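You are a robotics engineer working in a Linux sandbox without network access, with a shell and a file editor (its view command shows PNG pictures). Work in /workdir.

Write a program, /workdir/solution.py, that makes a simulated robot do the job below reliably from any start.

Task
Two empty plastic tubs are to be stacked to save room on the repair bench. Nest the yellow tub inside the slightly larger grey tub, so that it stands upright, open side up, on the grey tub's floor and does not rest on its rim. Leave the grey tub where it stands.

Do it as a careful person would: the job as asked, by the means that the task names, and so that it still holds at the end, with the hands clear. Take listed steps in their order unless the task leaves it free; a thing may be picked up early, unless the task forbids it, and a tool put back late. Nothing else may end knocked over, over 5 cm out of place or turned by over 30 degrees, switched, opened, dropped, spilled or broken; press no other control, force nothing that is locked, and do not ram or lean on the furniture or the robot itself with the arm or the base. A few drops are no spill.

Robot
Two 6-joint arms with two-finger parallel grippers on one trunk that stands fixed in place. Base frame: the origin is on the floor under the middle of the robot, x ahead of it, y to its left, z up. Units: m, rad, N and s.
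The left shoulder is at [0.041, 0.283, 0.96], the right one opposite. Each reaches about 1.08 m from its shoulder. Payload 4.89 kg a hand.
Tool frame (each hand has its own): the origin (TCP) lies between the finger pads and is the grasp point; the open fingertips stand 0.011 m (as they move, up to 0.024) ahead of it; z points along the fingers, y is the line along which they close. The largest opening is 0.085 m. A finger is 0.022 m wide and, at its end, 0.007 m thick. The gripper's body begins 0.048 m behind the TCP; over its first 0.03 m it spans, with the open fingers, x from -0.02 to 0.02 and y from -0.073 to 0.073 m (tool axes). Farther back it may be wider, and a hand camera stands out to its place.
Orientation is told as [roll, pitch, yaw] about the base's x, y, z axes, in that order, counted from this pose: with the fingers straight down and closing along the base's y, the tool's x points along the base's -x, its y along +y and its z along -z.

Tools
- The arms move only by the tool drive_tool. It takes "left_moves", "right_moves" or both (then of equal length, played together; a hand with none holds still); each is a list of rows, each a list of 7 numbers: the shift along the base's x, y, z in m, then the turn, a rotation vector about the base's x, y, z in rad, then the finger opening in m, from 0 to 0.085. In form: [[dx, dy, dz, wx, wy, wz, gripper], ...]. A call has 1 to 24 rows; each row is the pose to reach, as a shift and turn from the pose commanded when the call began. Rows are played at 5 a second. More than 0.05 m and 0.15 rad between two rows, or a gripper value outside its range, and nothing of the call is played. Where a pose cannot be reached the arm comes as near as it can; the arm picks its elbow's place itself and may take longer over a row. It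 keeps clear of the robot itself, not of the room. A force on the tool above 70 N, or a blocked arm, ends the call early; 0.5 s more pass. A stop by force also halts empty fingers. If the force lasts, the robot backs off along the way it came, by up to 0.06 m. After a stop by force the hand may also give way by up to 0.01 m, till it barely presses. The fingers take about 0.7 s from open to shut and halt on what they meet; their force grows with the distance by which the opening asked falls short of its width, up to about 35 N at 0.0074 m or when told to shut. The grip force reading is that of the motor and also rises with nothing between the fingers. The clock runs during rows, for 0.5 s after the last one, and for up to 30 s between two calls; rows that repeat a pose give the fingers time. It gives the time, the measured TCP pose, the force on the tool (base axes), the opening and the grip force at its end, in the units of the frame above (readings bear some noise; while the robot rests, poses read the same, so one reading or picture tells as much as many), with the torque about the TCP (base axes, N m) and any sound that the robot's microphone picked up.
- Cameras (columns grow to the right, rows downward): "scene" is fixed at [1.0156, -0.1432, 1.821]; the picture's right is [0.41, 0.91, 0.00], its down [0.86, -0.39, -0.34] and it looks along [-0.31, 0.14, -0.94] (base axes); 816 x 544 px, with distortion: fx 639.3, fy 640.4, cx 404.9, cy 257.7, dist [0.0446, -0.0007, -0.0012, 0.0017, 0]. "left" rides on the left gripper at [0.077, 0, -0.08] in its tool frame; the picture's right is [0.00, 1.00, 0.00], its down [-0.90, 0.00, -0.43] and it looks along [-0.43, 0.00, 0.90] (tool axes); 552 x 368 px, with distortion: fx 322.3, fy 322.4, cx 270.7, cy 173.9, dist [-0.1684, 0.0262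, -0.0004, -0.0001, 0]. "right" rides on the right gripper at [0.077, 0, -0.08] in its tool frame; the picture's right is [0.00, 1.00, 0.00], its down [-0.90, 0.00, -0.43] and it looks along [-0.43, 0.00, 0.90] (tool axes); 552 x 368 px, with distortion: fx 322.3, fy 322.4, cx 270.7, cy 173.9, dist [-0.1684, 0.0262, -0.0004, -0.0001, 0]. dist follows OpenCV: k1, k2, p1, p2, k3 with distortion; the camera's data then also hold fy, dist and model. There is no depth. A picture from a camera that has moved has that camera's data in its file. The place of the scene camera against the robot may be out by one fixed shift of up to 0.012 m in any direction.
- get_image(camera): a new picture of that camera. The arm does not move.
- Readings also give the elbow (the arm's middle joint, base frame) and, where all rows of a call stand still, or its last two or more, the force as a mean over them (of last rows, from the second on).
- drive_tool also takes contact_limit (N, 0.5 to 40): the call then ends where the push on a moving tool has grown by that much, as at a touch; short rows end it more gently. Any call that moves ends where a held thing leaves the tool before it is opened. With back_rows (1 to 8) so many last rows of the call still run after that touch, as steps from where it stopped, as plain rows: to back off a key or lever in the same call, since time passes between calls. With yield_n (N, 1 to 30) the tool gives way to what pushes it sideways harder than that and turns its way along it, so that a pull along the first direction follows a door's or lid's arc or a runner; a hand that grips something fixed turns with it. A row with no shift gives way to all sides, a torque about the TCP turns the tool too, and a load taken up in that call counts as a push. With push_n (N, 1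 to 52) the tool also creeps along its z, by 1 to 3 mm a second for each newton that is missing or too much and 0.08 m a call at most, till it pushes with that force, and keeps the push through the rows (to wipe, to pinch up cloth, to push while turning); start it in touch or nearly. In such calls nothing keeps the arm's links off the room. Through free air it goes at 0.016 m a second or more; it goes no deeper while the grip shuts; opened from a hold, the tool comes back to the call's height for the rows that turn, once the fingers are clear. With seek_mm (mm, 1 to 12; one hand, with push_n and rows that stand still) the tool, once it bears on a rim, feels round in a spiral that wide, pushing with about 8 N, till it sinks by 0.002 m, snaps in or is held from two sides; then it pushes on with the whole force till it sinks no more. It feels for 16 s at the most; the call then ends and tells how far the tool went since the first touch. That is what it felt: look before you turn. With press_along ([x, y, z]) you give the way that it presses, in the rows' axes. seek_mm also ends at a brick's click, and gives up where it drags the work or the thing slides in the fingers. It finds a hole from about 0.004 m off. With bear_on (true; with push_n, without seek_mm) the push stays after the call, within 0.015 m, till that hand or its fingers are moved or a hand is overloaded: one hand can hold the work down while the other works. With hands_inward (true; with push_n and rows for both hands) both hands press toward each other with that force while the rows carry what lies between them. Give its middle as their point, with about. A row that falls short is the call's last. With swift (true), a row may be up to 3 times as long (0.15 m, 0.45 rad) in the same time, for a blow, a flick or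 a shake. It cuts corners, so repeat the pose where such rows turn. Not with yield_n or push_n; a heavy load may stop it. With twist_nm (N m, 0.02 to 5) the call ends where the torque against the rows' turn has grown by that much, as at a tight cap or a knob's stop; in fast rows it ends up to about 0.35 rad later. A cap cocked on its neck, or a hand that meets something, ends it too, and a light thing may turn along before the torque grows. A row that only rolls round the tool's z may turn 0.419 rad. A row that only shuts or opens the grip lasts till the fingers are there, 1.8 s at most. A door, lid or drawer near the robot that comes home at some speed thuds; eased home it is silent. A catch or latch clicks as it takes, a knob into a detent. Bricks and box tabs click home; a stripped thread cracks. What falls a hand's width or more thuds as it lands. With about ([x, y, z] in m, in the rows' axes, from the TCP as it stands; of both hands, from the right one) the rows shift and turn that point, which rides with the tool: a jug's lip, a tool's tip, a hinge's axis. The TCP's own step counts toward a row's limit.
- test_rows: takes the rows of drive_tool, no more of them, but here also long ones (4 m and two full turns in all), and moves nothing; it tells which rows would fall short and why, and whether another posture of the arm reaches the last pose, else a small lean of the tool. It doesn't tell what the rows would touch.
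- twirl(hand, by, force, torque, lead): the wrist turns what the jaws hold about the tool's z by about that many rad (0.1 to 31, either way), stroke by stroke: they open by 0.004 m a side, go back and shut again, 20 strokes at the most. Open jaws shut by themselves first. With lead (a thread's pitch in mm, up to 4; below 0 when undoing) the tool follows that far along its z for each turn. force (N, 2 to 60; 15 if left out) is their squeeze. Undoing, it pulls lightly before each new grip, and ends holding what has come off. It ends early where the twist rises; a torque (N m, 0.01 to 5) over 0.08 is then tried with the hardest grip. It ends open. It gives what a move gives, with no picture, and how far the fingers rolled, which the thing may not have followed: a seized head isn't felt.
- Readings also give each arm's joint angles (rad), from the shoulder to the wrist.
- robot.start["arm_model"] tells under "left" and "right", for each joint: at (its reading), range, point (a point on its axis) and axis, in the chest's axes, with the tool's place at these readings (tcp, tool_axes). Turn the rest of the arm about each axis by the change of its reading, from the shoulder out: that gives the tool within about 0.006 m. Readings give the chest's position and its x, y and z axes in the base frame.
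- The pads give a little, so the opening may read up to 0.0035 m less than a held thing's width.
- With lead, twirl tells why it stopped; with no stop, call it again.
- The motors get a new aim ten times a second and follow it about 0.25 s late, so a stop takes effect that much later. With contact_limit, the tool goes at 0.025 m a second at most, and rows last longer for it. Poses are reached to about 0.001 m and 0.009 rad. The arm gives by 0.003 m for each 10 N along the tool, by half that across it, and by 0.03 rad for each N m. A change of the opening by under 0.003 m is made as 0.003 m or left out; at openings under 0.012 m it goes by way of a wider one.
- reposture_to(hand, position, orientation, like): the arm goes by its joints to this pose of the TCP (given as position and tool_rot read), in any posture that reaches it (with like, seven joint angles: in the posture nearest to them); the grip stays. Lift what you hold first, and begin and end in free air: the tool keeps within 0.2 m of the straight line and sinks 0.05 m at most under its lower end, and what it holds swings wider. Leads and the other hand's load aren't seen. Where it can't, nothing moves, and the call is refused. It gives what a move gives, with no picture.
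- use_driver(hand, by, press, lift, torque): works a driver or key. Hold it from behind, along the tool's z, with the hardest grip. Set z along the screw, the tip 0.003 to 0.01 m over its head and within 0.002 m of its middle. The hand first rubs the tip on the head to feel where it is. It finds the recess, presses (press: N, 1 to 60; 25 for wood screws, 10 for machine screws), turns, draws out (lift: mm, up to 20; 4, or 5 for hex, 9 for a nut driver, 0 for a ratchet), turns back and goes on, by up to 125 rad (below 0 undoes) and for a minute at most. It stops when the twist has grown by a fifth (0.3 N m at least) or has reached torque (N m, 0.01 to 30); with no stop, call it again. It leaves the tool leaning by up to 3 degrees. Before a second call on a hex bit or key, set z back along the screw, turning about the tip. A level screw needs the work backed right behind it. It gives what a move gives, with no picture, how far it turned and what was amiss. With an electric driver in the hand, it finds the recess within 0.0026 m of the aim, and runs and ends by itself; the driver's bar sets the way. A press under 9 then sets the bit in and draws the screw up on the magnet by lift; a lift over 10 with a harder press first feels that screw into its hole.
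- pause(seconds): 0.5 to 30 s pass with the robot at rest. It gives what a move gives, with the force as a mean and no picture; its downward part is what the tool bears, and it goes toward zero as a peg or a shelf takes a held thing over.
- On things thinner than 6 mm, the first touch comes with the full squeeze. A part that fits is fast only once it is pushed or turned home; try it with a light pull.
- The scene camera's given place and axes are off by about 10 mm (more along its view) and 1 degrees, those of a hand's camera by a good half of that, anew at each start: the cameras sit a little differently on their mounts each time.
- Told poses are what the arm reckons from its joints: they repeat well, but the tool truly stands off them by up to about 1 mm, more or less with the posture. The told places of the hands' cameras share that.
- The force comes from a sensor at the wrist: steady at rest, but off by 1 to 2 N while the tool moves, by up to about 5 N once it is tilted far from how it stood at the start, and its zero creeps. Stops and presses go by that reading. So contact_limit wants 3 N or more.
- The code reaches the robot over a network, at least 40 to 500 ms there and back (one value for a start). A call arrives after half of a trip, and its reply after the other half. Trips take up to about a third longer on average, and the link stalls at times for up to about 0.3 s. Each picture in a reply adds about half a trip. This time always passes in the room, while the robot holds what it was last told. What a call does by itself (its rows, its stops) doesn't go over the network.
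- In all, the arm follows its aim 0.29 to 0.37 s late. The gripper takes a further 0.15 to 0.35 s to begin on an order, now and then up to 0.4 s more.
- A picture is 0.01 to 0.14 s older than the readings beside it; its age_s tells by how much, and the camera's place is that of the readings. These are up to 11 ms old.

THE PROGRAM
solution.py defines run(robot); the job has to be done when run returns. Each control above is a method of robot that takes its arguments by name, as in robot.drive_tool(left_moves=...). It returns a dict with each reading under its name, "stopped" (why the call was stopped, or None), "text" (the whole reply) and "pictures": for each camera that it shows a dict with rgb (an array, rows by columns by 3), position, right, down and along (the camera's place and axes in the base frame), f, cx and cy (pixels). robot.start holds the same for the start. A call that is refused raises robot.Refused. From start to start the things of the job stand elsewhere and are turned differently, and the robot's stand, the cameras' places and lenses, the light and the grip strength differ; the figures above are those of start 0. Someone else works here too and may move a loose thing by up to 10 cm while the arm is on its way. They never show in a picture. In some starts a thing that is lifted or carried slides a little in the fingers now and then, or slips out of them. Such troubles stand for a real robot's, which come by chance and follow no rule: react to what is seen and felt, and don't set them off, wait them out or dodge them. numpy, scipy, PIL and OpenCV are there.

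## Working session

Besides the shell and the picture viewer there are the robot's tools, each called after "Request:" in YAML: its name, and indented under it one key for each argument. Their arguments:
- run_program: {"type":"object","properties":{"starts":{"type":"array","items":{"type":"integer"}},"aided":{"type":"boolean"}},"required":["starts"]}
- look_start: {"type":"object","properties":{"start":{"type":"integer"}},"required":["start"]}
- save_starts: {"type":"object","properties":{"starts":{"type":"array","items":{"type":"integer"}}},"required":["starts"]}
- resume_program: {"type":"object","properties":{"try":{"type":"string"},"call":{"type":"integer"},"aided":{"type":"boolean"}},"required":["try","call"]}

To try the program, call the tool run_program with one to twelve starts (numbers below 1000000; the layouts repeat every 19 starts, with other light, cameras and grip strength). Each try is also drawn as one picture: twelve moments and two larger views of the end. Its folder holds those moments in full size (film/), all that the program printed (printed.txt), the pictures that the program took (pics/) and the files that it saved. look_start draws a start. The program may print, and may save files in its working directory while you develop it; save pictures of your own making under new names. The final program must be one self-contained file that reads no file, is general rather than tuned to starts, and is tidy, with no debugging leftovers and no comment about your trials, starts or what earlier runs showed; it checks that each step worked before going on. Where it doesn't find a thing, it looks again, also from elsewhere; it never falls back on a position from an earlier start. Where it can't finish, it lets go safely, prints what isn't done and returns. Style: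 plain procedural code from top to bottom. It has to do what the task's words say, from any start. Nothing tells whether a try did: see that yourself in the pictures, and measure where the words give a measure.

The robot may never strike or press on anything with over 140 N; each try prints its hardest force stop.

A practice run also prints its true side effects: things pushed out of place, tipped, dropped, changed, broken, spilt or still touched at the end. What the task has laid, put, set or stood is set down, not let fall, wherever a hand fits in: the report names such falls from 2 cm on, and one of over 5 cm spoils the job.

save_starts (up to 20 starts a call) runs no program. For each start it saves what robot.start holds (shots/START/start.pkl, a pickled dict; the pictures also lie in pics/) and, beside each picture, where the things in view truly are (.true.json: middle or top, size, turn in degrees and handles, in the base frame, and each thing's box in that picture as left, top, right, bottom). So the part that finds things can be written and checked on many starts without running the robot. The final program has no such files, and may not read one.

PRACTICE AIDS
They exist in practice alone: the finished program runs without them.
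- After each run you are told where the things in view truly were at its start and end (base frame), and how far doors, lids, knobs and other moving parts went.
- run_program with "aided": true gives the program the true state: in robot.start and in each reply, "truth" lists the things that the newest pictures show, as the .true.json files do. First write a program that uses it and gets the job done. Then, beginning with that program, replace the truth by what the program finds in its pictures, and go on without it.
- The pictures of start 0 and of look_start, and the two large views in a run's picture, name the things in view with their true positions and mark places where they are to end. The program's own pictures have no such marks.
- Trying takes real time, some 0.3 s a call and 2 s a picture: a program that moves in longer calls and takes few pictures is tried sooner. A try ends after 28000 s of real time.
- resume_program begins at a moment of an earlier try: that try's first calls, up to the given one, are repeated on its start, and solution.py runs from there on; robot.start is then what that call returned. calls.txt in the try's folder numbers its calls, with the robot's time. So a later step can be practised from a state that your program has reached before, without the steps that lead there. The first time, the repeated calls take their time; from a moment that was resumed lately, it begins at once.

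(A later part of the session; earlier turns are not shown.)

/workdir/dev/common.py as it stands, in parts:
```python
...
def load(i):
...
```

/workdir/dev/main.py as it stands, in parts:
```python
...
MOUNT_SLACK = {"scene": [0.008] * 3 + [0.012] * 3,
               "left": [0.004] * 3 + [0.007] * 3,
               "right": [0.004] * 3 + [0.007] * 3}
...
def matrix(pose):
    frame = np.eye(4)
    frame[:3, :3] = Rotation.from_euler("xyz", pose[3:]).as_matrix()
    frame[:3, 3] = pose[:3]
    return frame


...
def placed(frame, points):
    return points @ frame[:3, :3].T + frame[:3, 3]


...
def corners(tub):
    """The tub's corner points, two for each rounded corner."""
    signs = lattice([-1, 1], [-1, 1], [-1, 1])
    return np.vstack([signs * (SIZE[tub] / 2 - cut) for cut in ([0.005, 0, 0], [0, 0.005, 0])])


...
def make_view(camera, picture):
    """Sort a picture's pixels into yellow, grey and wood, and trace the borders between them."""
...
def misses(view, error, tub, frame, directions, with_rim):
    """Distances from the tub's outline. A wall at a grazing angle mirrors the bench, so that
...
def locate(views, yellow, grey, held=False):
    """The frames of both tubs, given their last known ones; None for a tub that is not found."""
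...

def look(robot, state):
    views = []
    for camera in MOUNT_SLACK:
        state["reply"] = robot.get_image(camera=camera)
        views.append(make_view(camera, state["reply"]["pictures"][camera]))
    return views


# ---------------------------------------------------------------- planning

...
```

Request:
run_program:
  starts: [0,2,5,10,13,18]
  aided: true

```text
start 0: the program crashed; ended at 21 s after 15 calls; force stops 0; side effects: parts tub is still touched; picture: runs/003_start0/film.png
truly, at the start (base frame, m): frets tub middle [0.91, 0.106, 0.925], turned -28.0 degrees; scrap tape tub top [0.873, -0.22, 0.883], turned 180.0 degrees; amplifier valve middle [0.692, 0.546, 0.895], turned -88.0 degrees; valve tester power switch middle [0.814, 0.495, 0.965], turned to -7.0 degrees (shut -7.0, open 7.0)
truly, at the end (base frame, m): frets tub middle [0.911, 0.105, 1.029], turned -28.0 degrees; scrap tape tub top [0.873, -0.22, 0.883], turned 180.0 degrees; polish spray middle [1.12, 0.2, 0.992], turned 180.0 degrees; polish spray trigger middle [1.151, 0.2, 1.06], turned to -0.0 degrees (shut 0.0, open 20.0); valve tester power switch middle [0.814, 0.495, 0.965], turned to -7.0 degrees (shut -7.0, open 7.0); scrap tape tub middle [0.873, -0.22, 0.92], turned 180.0 degrees; marking tape roll middle [1.173, 0.03, 0.892], turned 180.0 degrees; valve tester test key middle [0.81, 0.57, 0.963], slid to -0.0 (shut 0.0, open 0.003); flat screwdriver middle [1.217, 0.26, 1.197], turned -90.0 degrees; amplifier valve middle [0.692, 0.546, 0.895], turned -88.0 degrees
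truly, parts that move: valve tester power switch turns from -7 (shut) to 7 (open) degrees: -7 at the start, -7 to -7 on the way, -7 at the end; valve tester test key slides from 0 (shut) to 3 (open) mm: -0 at the start, -0 to -0 on the way, -0 at the end; polish spray trigger turns from 0 (shut) to 20 (open) degrees: -0 at the start, -0 to -0 on the way, -0 at the end
[0] LOC0 Y [0.914 0.114 0.924] tilt 0.0 yaw 152.6 ERR [ 4  8 -1] yaw 0.6 truetilt 0 | G [ 0.875 -0.219  0.921] tilt 0.0 yaw -0.0 ERR [2 1 1] yaw -0.0 truetilt None | 1.6s g1.6/0.00 g0.0/0.30 g0.5/0.05 y1.5/0.01 y0.8/0.23
[5] LOC1 Y [0.91  0.108 0.924] tilt 0.0 yaw 152.5 ERR [ 0  2 -1] yaw 0.5 truetilt 0 | G [ 0.872 -0.226  0.921] tilt 0.0 yaw 0.2 ERR [-1 -6  1] yaw 0.2 truetilt None | 2.3s g2.0/0.03 g2.0/0.03 y2.2/0.01 y2.2/0.01 y1.0/0.23
   PLAN ('left', array([0.108, 0.   , 0.032, 0.   , 0.   , 1.571])) 0.2s
[11] LOC2 Y [0.914 0.11  0.924] tilt 0.0 yaw 152.3 ERR [ 4  4 -1] yaw 0.3 truetilt 0 | G [ 0.872 -0.224  0.921] tilt 0.0 yaw -0.1 ERR [-1 -4  1] yaw -0.1 truetilt 0 | 1.9s g1.3/0.01 g1.3/0.01 y2.0/0.03 y2.0/0.03 y1.0/0.13
Traceback (most recent call last):
  File "solution.py", line 654, in run
    try: _run(_R(robot))
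         ~~~~^^^^^^^^^^^
  File "solution.py", line 613, in run
    undone = nest_tub(robot, state)
  File "solution.py", line 603, in nest_tub
    trouble = pick_up(robot, state, *choice) or carry(robot, state, *choice)
                                                ~~~~~^^^^^^^^^^^^^^^^^^^^^^^
  File "solution.py", line 559, in carry
    yellow, grey = locate(look(robot, state), measured(state, hand) @ np.linalg.inv(grip), state["grey"], held=True)
                                              ~~~~~~~~^^^^^^^^^^^^^
  File "solution.py", line 461, in measured
    return matrix(np.r_[state["reply"][hand + "_position"], state["reply"][hand + "_tool_rot"]])
                        ~~~~~~~~~~~~~~^^^^^^^^^^^^^^^^^^^^
KeyError: 'left_position'

start 2: the program crashed; ended at 28 s after 15 calls; force stops 0; side effects: parts tub is still touched; picture: runs/003_start2/film.png
truly, at the start (base frame, m): frets tub middle [0.802, 0.309, 0.925], turned -73.0 degrees; scrap tape tub top [0.82, -0.223, 0.883], turned 180.0 degrees; scrap tape tub middle [0.82, -0.223, 0.92], turned 180.0 degrees; valve tester power switch middle [0.814, 0.545, 0.965], turned to -7.0 degrees (shut -7.0, open 7.0); amplifier valve middle [0.692, 0.596, 0.895], turned -88.0 degrees; valve tester test key middle [0.81, 0.62, 0.963], slid to -0.0 (shut 0.0, open 0.003); amplifier valve middle [0.691, 0.691, 0.895], turned 83.0 degrees; valve tester middle [0.87, 0.64, 0.921], turned -90.0 degrees; valve tester heater v selector middle [0.808, 0.715, 0.969], turned to 0.0 degrees (shut 0.0, open 150.0)
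truly, at the end (base frame, m): frets tub middle [0.802, 0.31, 1.028], turned -73.0 degrees; valve tester power switch middle [0.814, 0.545, 0.965], turned to -7.0 degrees (shut -7.0, open 7.0); valve tester test key middle [0.81, 0.62, 0.963], slid to -0.0 (shut 0.0, open 0.003); amplifier valve middle [0.692, 0.596, 0.895], turned -88.0 degrees; valve tester middle [0.87, 0.64, 0.921], turned -90.0 degrees; valve tester heater v selector middle [0.808, 0.715, 0.969], turned to 0.0 degrees (shut 0.0, open 150.0); amplifier valve middle [0.691, 0.691, 0.895], turned 83.0 degrees; polish spray middle [1.12, 0.25, 0.992], turned 180.0 degrees; polish spray trigger middle [1.151, 0.25, 1.06], turned to -0.0 degrees (shut 0.0, open 20.0); scrap tape tub middle [0.82, -0.223, 0.92], turned 180.0 degrees
truly, parts that move: valve tester power switch turns from -7 (shut) to 7 (open) degrees: -7 at the start, -7 to -7 on the way, -7 at the end; valve tester test key slides from 0 (shut) to 3 (open) mm: -0 at the start, -0 to -0 on the way, -0 at the end; valve tester heater v selector turns from 0 (shut) to 150 (open) degrees: 0 at the start, 0 to 0 on the way, 0 at the end; polish spray trigger turns from 0 (shut) to 20 (open) degrees: -0 at the start, -0 to -0 on the way, -0 at the end
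[0] LOC0 Y [0.818 0.311 0.911] tilt 10.3 yaw 107.1 ERR [ 16   2 -14] yaw 0.1 truetilt 0 | G [ 0.828 -0.227  0.92 ] tilt 0.0 yaw 0.0 ERR [ 8 -4  0] yaw 0.0 truetilt 0 | 8.9s g1.6/0.00 g0.2/0.17 g0.7/0.00 y1.4/0.03 y0.7/0.32 y1.4/0.03 y1.3/0.03 y0.7/0.11 y0.7/0.23
[12] LOC1 Y [0.811 0.3   0.925] tilt 0.0 yaw 106.9 ERR [ 9 -9  0] yaw -0.1 truetilt 0 | G [ 0.829 -0.241  0.92 ] tilt 0.0 yaw -0.1 ERR [  9 -18   0] yaw -0.1 truetilt None | 2.1s g1.9/0.03 g1.9/0.03 y1.8/0.00 y1.8/0.00 y0.9/0.23
   PLAN ('left', array([ 0.108,  0.   ,  0.032,  0.   ,  0.   , -1.571])) 0.3s
[18] LOC2 Y [0.814 0.312 0.925] tilt 0.0 yaw 107.3 ERR [12  3  0] yaw 0.3 truetilt 0 | G [ 0.836 -0.227  0.92 ] tilt 0.0 yaw 0.2 ERR [16 -4  0] yaw 0.2 truetilt 0 | 2.1s g0.7/0.00 g0.7/0.00 g0.1/0.04 y1.9/0.01 y1.9/0.01 y0.8/0.11
Traceback (most recent call last):
  File "solution.py", line 654, in run
    try: _run(_R(robot))
         ~~~~^^^^^^^^^^^
  File "solution.py", line 613, in run
    undone = nest_tub(robot, state)
  File "solution.py", line 603, in nest_tub
    trouble = pick_up(robot, state, *choice) or carry(robot, state, *choice)
                                                ~~~~~^^^^^^^^^^^^^^^^^^^^^^^
  File "solution.py", line 559, in carry
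    yellow, grey = locate(look(robot, state), measured(state, hand) @ np.linalg.inv(grip), state["grey"], held=True)
                                              ~~~~~~~~^^^^^^^^^^^^^
  File "solution.py", line 461, in measured
    return matrix(np.r_[state["reply"][hand + "_position"], state["reply"][hand + "_tool_rot"]])
                        ~~~~~~~~~~~~~~^^^^^^^^^^^^^^^^^^^^
KeyError: 'left_position'

start 5: the program crashed; ended at 29 s after 16 calls; force stops 0; side effects: parts tub is still touched; picture: runs/003_start5/film.png
truly, at the start (base frame, m): frets tub middle [0.879, 0.081, 0.925], turned 137.0 degrees; scrap tape tub top [0.82, -0.247, 0.883], turned 180.0 degrees; scrap tape tub middle [0.82, -0.247, 0.92], turned 180.0 degrees
truly, at the end (base frame, m): frets tub middle [0.879, 0.082, 1.029], turned 137.0 degrees; scrap tape tub top [0.82, -0.247, 0.883], turned 180.0 degrees; polish spray middle [1.12, 0.25, 0.992], turned 180.0 degrees; valve tester power switch middle [0.814, 0.545, 0.965], turned to -7.0 degrees (shut -7.0, open 7.0); polish spray trigger middle [1.151, 0.25, 1.06], turned to -0.0 degrees (shut 0.0, open 20.0); marking tape roll middle [1.12, 0.003, 0.892], turned 180.0 degrees; amplifier valve middle [0.692, 0.596, 0.895], turned -88.0 degrees; scrap tape tub middle [0.82, -0.247, 0.92], turned 180.0 degrees
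truly, parts that move: valve tester power switch turns from -7 (shut) to 7 (open) degrees: -7 at the start, -7 to -7 on the way, -7 at the end; polish spray trigger turns from 0 (shut) to 20 (open) degrees: -0 at the start, -0 to -0 on the way, -0 at the end
[0] LOC0 Y [0.875 0.085 0.925] tilt 0.0 yaw 137.8 ERR [-4  4  0] yaw 0.8 truetilt 0 | G [ 0.82  -0.245  0.921] tilt 0.0 yaw 0.8 ERR [0 2 1] yaw 0.8 truetilt 0 | 2.0s g1.5/0.00 g0.7/0.00 g0.6/0.00 y1.4/0.01 y0.8/0.22
[5] LOC1 Y [0.884 0.079 0.924] tilt 0.0 yaw 137.2 ERR [ 5 -2 -1] yaw 0.2 truetilt 0 | G [ 0.823 -0.254  0.921] tilt 0.0 yaw 0.3 ERR [ 3 -7  1] yaw 0.3 truetilt None | 2.4s g1.9/0.02 g1.9/0.02 y2.0/0.00 y2.0/0.00 y0.9/0.23
   PLAN ('right', array([ 0.108,  0.   ,  0.032, -0.   ,  0.44 ,  1.571])) 0.0s
[18] LOC2 Y [0.876 0.078 0.925] tilt 0.0 yaw 137.2 ERR [-3 -3  0] yaw 0.2 truetilt 0 | G [ 0.819 -0.251  0.92 ] tilt 0.0 yaw 0.5 ERR [-1 -4  0] yaw 0.5 truetilt 0 | 2.0s g1.1/0.00 g1.1/0.00 y1.7/0.04 y1.7/0.04 y1.1/0.10
Traceback (most recent call last):
  File "solution.py", line 654, in run
    try: _run(_R(robot))
         ~~~~^^^^^^^^^^^
  File "solution.py", line 613, in run
    undone = nest_tub(robot, state)
  File "solution.py", line 603, in nest_tub
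    trouble = pick_up(robot, state, *choice) or carry(robot, state, *choice)
                                                ~~~~~^^^^^^^^^^^^^^^^^^^^^^^
  File "solution.py", line 559, in carry
    yellow, grey = locate(look(robot, state), measured(state, hand) @ np.linalg.inv(grip), state["grey"], held=True)
                                              ~~~~~~~~^^^^^^^^^^^^^
  File "solution.py", line 461, in measured
    return matrix(np.r_[state["reply"][hand + "_position"], state["reply"][hand + "_tool_rot"]])
                        ~~~~~~~~~~~~~~^^^^^^^^^^^^^^^^^^^^
KeyError: 'right_position'

start 10: the program crashed; ended at 24 s after 15 calls; force stops 0; side effects: parts tub is still touched; picture: runs/003_start10/film.png
truly, at the start (base frame, m): frets tub middle [0.708, 0.078, 0.925], turned 2.0 degrees; scrap tape tub top [0.68, -0.17, 0.883], turned -180.0 degrees; scrap tape tub middle [0.68, -0.17, 0.92], turned -180.0 degrees
truly, at the end (base frame, m): frets tub middle [0.708, 0.079, 1.028], turned 2.0 degrees; scrap tape tub top [0.68, -0.17, 0.883], turned -180.0 degrees; scrap tape tub middle [0.68, -0.17, 0.92], turned -180.0 degrees; marking tape roll middle [0.98, 0.08, 0.892], turned 180.0 degrees
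truly, parts that move: valve tester power switch turns from -7 (shut) to 7 (open) degrees: -7 at the start, -7 to -7 on the way, -7 at the end
[0] LOC0 Y [0.704 0.077 0.926] tilt 0.0 yaw 2.3 ERR [-4 -1  1] yaw 0.3 truetilt 0 | G [ 0.676 -0.179  0.919] tilt 0.0 yaw 0.1 ERR [-4 -9 -1] yaw 0.1 truetilt 0 | 2.0s g1.1/0.00 g0.7/0.00 g0.6/0.01 y1.7/0.02 y0.8/0.17
[5] LOC1 Y [0.708 0.079 0.925] tilt 0.0 yaw 2.5 ERR [0 1 0] yaw 0.5 truetilt 0 | G [ 0.68  -0.167  0.92 ] tilt 0.0 yaw 0.3 ERR [0 3 0] yaw 0.3 truetilt None | 2.3s g1.1/0.00 g1.1/0.00 g0.6/0.00 y1.9/0.00 y1.9/0.00 y1.1/0.23
   PLAN ('right', array([-0.108,  0.   ,  0.032,  0.   ,  0.   ,  1.571])) 0.0s
[12] LOC2 Y [0.709 0.076 0.925] tilt 0.0 yaw 2.5 ERR [ 1 -2  0] yaw 0.5 truetilt 0 | G [ 0.681 -0.17   0.92 ] tilt 0.0 yaw -0.0 ERR [1 0 0] yaw -0.0 truetilt 0 | 2.2s g0.7/0.00 g0.7/0.00 y1.7/0.02 y1.7/0.02 y1.2/0.10
Traceback (most recent call last):
  File "solution.py", line 654, in run
    try: _run(_R(robot))
         ~~~~^^^^^^^^^^^
  File "solution.py", line 613, in run
    undone = nest_tub(robot, state)
  File "solution.py", line 603, in nest_tub
    trouble = pick_up(robot, state, *choice) or carry(robot, state, *choice)
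                                                ~~~~~^^^^^^^^^^^^^^^^^^^^^^^
  File "solution.py", line 559, in carry
    yellow, grey = locate(look(robot, state), measured(state, hand) @ np.linalg.inv(grip), state["grey"], held=True)
                                              ~~~~~~~~^^^^^^^^^^^^^
  File "solution.py", line 461, in measured
    return matrix(np.r_[state["reply"][hand + "_position"], state["reply"][hand + "_tool_rot"]])
                        ~~~~~~~~~~~~~~^^^^^^^^^^^^^^^^^^^^
KeyError: 'right_position'

start 13: the program crashed; ended at 25 s after 16 calls; force stops 0; side effects: parts tub is still touched; picture: runs/003_start13/film.png
truly, at the start (base frame, m): frets tub middle [0.947, 0.139, 0.925], turned -85.0 degrees; scrap tape tub top [0.82, -0.283, 0.883], turned 180.0 degrees; scrap tape tub middle [0.82, -0.283, 0.92], turned 180.0 degrees; valve tester power switch middle [0.814, 0.495, 0.965], turned to -7.0 degrees (shut -7.0, open 7.0)
truly, at the end (base frame, m): frets tub middle [0.951, 0.139, 1.029], turned -86.0 degrees; scrap tape tub top [0.82, -0.283, 0.883], turned 180.0 degrees; polish spray middle [1.12, 0.2, 0.992], turned 180.0 degrees; polish spray trigger middle [1.151, 0.2, 1.06], turned to -0.0 degrees (shut 0.0, open 20.0); marking tape roll middle [1.12, -0.033, 0.892], turned 180.0 degrees; valve tester power switch middle [0.814, 0.495, 0.965], turned to -7.0 degrees (shut -7.0, open 7.0); stubby screwdriver middle [1.217, 0.05, 1.198], turned -90.0 degrees; scrap tape tub middle [0.82, -0.283, 0.92], turned 180.0 degrees; flat screwdriver middle [1.217, 0.26, 1.197], turned -90.0 degrees; spanner middle [1.217, -0.131, 1.186], turned -90.0 degrees; valve tester test key middle [0.81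, 0.57, 0.963], slid to -0.0 (shut 0.0, open 0.003)
truly, parts that move: valve tester power switch turns from -7 (shut) to 7 (open) degrees: -7 at the start, -7 to -7 on the way, -7 at the end; valve tester test key slides from 0 (shut) to 3 (open) mm: -0 at the start, -0 to -0 on the way, -0 at the end; valve tester heater v selector turns from 0 (shut) to 150 (open) degrees: 0 at the start, 0 to 0 on the way, 0 at the end; polish spray trigger turns from 0 (shut) to 20 (open) degrees: -0 at the start, -0 to -0 on the way, -0 at the end
[0] LOC0 Y [0.951 0.14  0.924] tilt 0.0 yaw 94.7 ERR [ 4  1 -1] yaw -0.3 truetilt 0 | G [ 0.823 -0.287  0.921] tilt 0.0 yaw -0.2 ERR [ 3 -4  1] yaw -0.2 truetilt 0 | 1.7s g1.3/0.00 g0.3/0.23 g0.6/0.00 y1.2/0.01 y0.7/0.21
[5] LOC1 Y [0.949 0.139 0.924] tilt 0.0 yaw 94.4 ERR [ 2  0 -1] yaw -0.6 truetilt 0 | G [ 0.817 -0.288  0.92 ] tilt 0.0 yaw -0.3 ERR [-3 -5  0] yaw -0.3 truetilt None | 1.9s g1.7/0.00 g1.7/0.00 y1.9/0.01 y1.9/0.01 y0.8/0.19
   PLAN ('left', array([ 0.   ,  0.088,  0.032, -0.   ,  0.25 , -0.   ])) 0.1s
[14] LOC2 Y [0.951 0.142 0.925] tilt 0.0 yaw 94.3 ERR [4 3 0] yaw -0.7 truetilt 0 | G [ 0.821 -0.284  0.92 ] tilt 0.0 yaw -0.3 ERR [ 1 -1  0] yaw -0.3 truetilt 0 | 1.8s g0.7/0.00 g0.7/0.00 y1.9/0.03 y1.9/0.03 y1.2/0.12
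Traceback (most recent call last):
  File "solution.py", line 654, in run
    try: _run(_R(robot))
         ~~~~^^^^^^^^^^^
  File "solution.py", line 613, in run
    undone = nest_tub(robot, state)
  File "solution.py", line 603, in nest_tub
    trouble = pick_up(robot, state, *choice) or carry(robot, state, *choice)
                                                ~~~~~^^^^^^^^^^^^^^^^^^^^^^^
  File "solution.py", line 559, in carry
    yellow, grey = locate(look(robot, state), measured(state, hand) @ np.linalg.inv(grip), state["grey"], held=True)
                                              ~~~~~~~~^^^^^^^^^^^^^
  File "solution.py", line 461, in measured
    return matrix(np.r_[state["reply"][hand + "_position"], state["reply"][hand + "_tool_rot"]])
                        ~~~~~~~~~~~~~~^^^^^^^^^^^^^^^^^^^^
KeyError: 'left_position'

start 18: the program crashed; ended at 29 s after 15 calls; force stops 0; side effects: parts tub is still touched; picture: runs/003_start18/film.png
truly, at the start (base frame, m): frets tub middle [0.802, 0.356, 0.925], turned -154.0 degrees; scrap tape tub top [0.706, -0.12, 0.883], turned 180.0 degrees; scrap tape tub middle [0.706, -0.12, 0.92], turned 180.0 degrees
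truly, at the end (base frame, m): frets tub middle [0.803, 0.356, 1.038], turned -153.0 degrees; scrap tape tub top [0.706, -0.12, 0.883], turned 180.0 degrees; valve tester power switch middle [0.814, 0.595, 0.965], turned to -7.0 degrees (shut -7.0, open 7.0); amplifier valve middle [0.692, 0.646, 0.895], turned -88.0 degrees; marking tape roll middle [1.006, 0.13, 0.892], turned 180.0 degrees; valve tester test key middle [0.81, 0.67, 0.963], slid to -0.0 (shut 0.0, open 0.003); scrap tape tub middle [0.706, -0.12, 0.92], turned 180.0 degrees; polish spray middle [1.12, 0.3, 0.992], turned 180.0 degrees; polish spray trigger middle [1.151, 0.3, 1.06], turned to -0.0 degrees (shut 0.0, open 20.0); valve tester middle [0.87, 0.69, 0.921], turned -90.0 degrees
truly, parts that move: valve tester power switch turns from -7 (shut) to 7 (open) degrees: -7 at the start, -7 to -7 on the way, -7 at the end; valve tester test key slides from 0 (shut) to 3 (open) mm: -0 at the start, -0 to -0 on the way, -0 at the end; valve tester heater v selector turns from 0 (shut) to 150 (open) degrees: 0 at the start, 0 to 0 on the way, 0 at the end; polish spray trigger turns from 0 (shut) to 20 (open) degrees: -0 at the start, -0 to -0 on the way, -0 at the end
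[0] LOC0 Y [0.804 0.36  0.925] tilt 0.0 yaw 27.4 ERR [2 4 0] yaw 1.4 truetilt 0 | G [ 0.705 -0.127  0.92 ] tilt 0.0 yaw 0.1 ERR [-1 -7  0] yaw 0.1 truetilt 0 | 2.1s g1.1/0.00 g1.0/0.01 g0.4/0.00 y1.4/0.00 y0.8/0.16
[6] LOC1 Y [0.808 0.359 0.924] tilt 0.0 yaw 27.3 ERR [ 6  3 -1] yaw 1.3 truetilt 0 | G [ 0.714 -0.129  0.92 ] tilt 0.0 yaw 0.2 ERR [ 8 -9  0] yaw 0.2 truetilt None | 2.3s g1.3/0.00 g1.4/0.00 g0.8/0.00 y2.0/0.01 y2.0/0.01 y1.0/0.22
   PLAN ('left', array([-0.108,  0.   ,  0.032,  0.   ,  0.   , -1.571])) 0.0s
[14] LOC2 Y [0.804 0.354 0.925] tilt 4.7 yaw 26.8 ERR [ 2 -2  0] yaw 0.8 truetilt 0 | G [ 0.707 -0.131  0.92 ] tilt 0.0 yaw 0.3 ERR [  1 -11   0] yaw 0.3 truetilt 0 | 2.5s g0.6/0.00 g0.6/0.00 y1.7/0.04 y1.7/0.04 y0.5/0.11
Traceback (most recent call last):
  File "solution.py", line 654, in run
    try: _run(_R(robot))
         ~~~~^^^^^^^^^^^
  File "solution.py", line 613, in run
    undone = nest_tub(robot, state)
  File "solution.py", line 603, in nest_tub
    trouble = pick_up(robot, state, *choice) or carry(robot, state, *choice)
                                                ~~~~~^^^^^^^^^^^^^^^^^^^^^^^
  File "solution.py", line 559, in carry
    yellow, grey = locate(look(robot, state), measured(state, hand) @ np.linalg.inv(grip), state["grey"], held=True)
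                                              ~~~~~~~~^^^^^^^^^^^^^
  File "solution.py", line 461, in measured
    return matrix(np.r_[state["reply"][hand + "_position"], state["reply"][hand + "_tool_rot"]])
                        ~~~~~~~~~~~~~~^^^^^^^^^^^^^^^^^^^^
KeyError: 'left_position'
```

```bash
cd /workdir/dev && sed -i 's/        state\["reply"\] = robot.get_image(camera=camera)\n//' main.py && python3 - <<'E'
s=open('main.py').read()
a=s.index('def look(robot, state):'); b=s.index('# ---------------------------------------------------------------- planning')
s=s[:a]+'''def look(robot):
    return [make_view(camera, robot.get_image(camera=camera)["pictures"][camera]) for camera in MOUNT_SLACK]


'''+s[b:]
s=s.replace('look(robot, state)','look(robot)')
open('main.py','w').write(s)
E
cat > show.py <<'E'
import sys,pickle
from main import *
import main
def truthF(t):
    c=t.get('centre') or [*t['top'][:2],0.92]
    return matrix([*c,0,0,np.radians(t['yaw'])])
def px(v,s): return cv2.projectPoints(np.c_[s,np.ones(len(s))],np.zeros(3),np.zeros(3),v['lens'],v['dist'])[0].reshape(-1,2)
def draw(v,rgb,F,e):
    im=rgb[...,::-1].copy()
    for tub,col in (("yellow",(255,0,0)),("grey",(0,0,255))):
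        s=v['border'][tub]
        if not len(s): continue
        d=misses(v,e,tub,F[tub],s,True) if F.get(tub) is not None else np.ones(len(s))
        for p,m in zip(px(v,s),d): cv2.circle(im,tuple(np.rint(p).astype(int)),1,(0,255,0) if abs(m)<0.003 else col,-1)
        if F.get(tub) is None: continue
        axes=v["axes"]@Rotation.from_rotvec(e[3:]).as_matrix()
        for P in (corners(tub),corners(tub)[corners(tub)[:,2]>0]):
            L=(placed(F[tub],P)-v['eye']-e[:3])@axes.T; L=L[:,:2]/np.maximum(L[:,2:],0.02)
            h=L[ConvexHull(L).vertices]
            for a,b in zip(h,np.roll(h,1,0)):
                for p in px(v,np.linspace(a,b,60)):
                    if 0<=p[0]<im.shape[1]-1 and 0<=p[1]<im.shape[0]-1: im[int(p[1]+.5),int(p[0]+.5)]=255
    return im
if __name__=='__main__':
    rows=[]
    for a in sys.argv[1:]:
        r,k=a.split(':'); L=pickle.load(open(f'/workdir/runs/{r}/log.pkl','rb'))[int(k)]
        views=[make_view(c,L['pics'][c]) for c in MOUNT_SLACK]
        last=[]; f0=main.fit
        def ff(*a,**k):
            o=f0(*a,**k); last[:]=[o]; return o
        main.fit=ff; Y,G=main.locate(views,L['y'],L['g'],L['held']); main.fit=f0
        E=last[0][1]; print(a,np.round(E*1000))
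        d=[draw(v,L['pics'][v['camera']]['rgb'],{'yellow':Y,'grey':G},e) for v,e in zip(views,E)]
        rows.append(np.hstack([cv2.resize(d[0],(552,368),interpolation=cv2.INTER_AREA),d[1],d[2]]))
    cv2.imwrite('/tmp/s.png',np.vstack(rows))
E
python3 show.py 003_start2:1 003_start2:2 003_start18:1 003_start18:2
```

```text
003_start2:1 [[ 2.  2. 14. 18.  3. 10.]
 [-4.  4.  5.  2. -1.  7.]
 [ 3. -5. -8. 10. -0.  0.]]
003_start2:2 [[ 3.  1.  9.  6.  7. -0.]
 [-2. -3.  9. -0.  3.  1.]
 [ 1.  3. -4.  5. -1.  2.]]
003_start18:1 [[-1. -2. 10.  8. 13.  1.]
 [ 1.  5.  4.  1.  2. -5.]
 [-1. -4. -0.  1.  3.  2.]]
003_start18:2 [[ 4. -1.  5. 12.  4.  3.]
 [ 1.  2.  4.  4.  4. -2.]
 [-2. -2.  0. -1. -3. -1.]]
```

View /tmp/s.png

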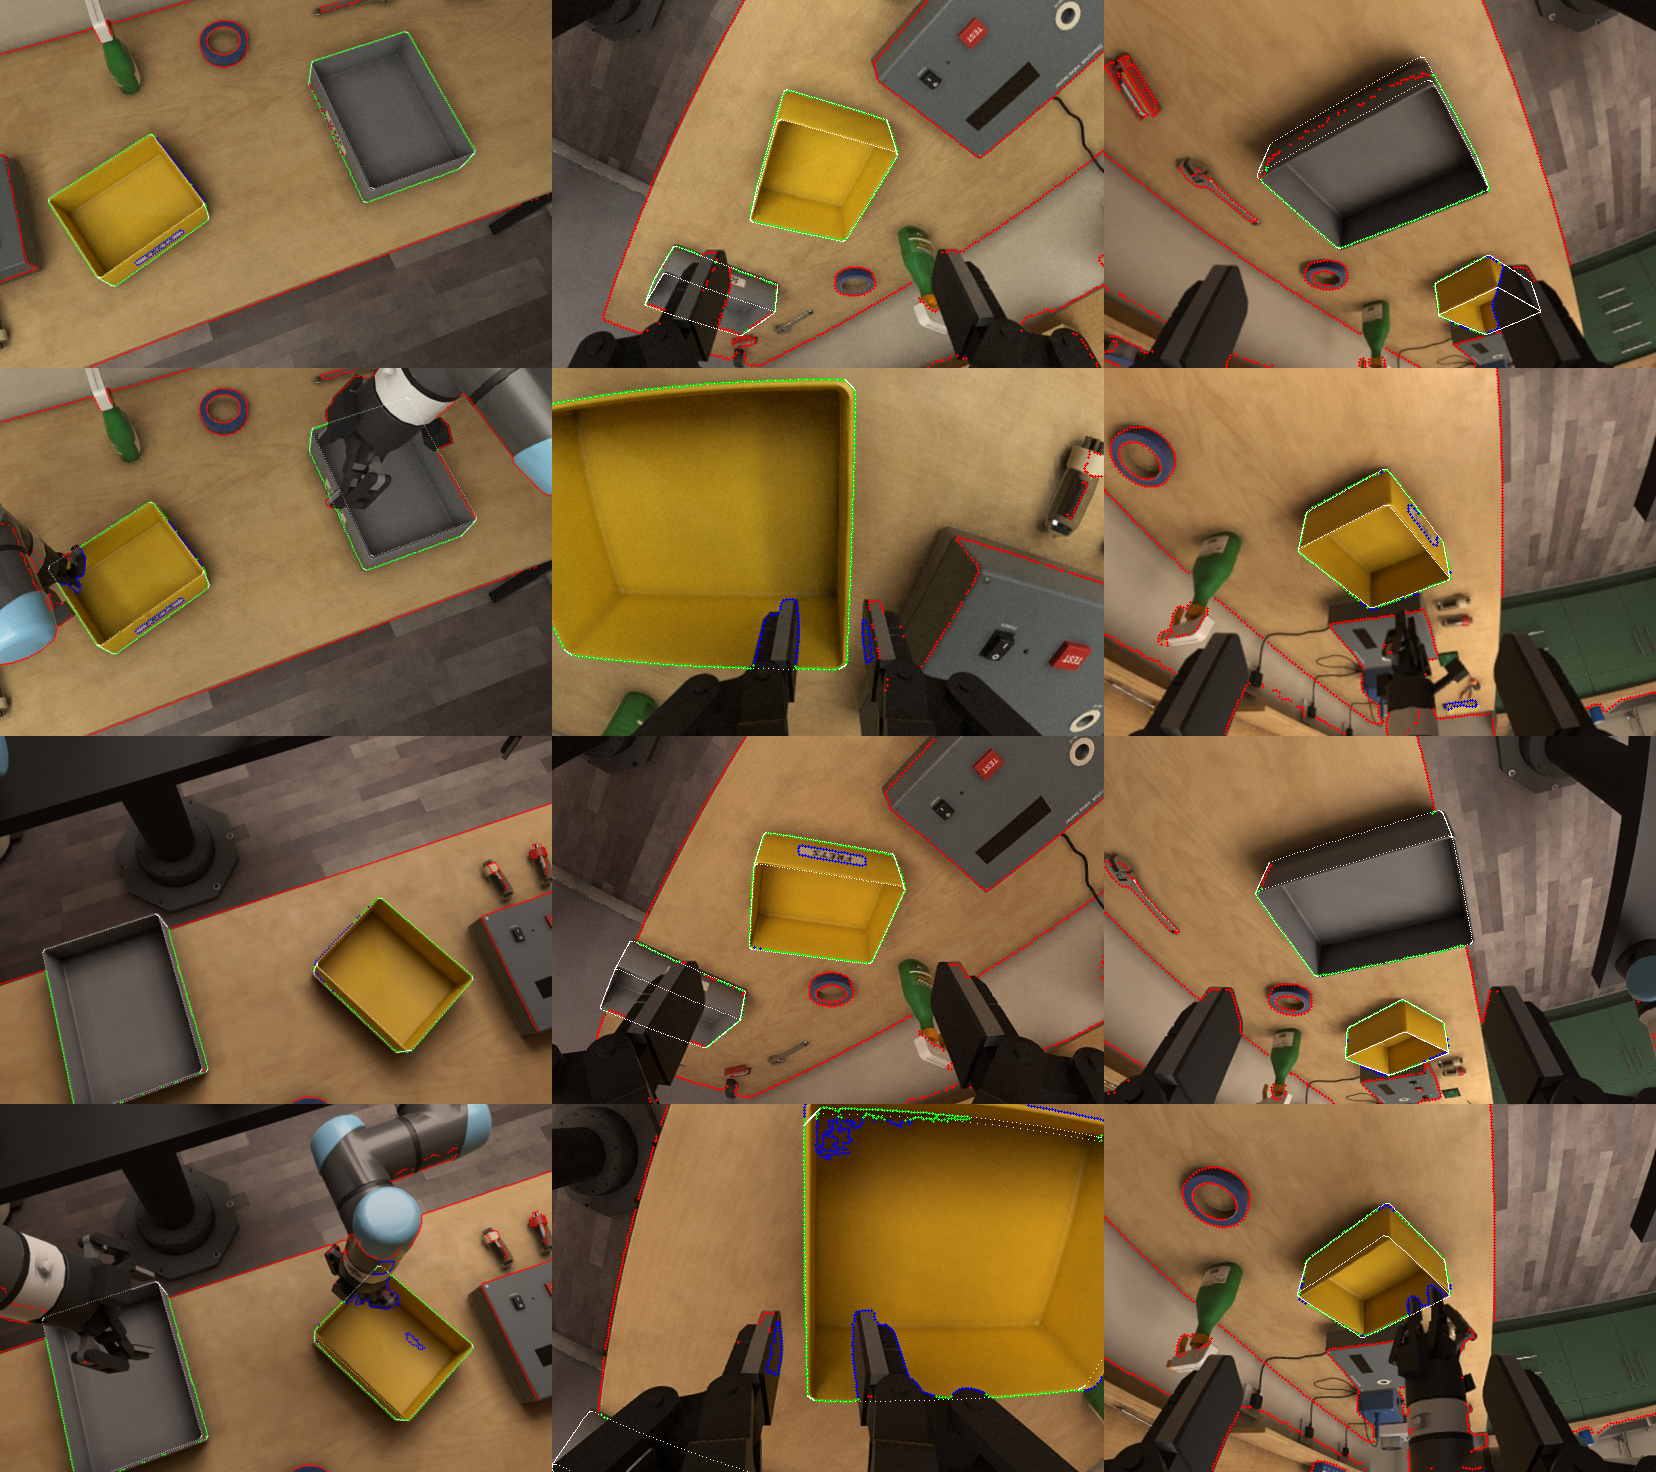

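```bash
cd /workdir/dev && cat main.py wrap.py > ../solution.py
```

```text
(no output)
```

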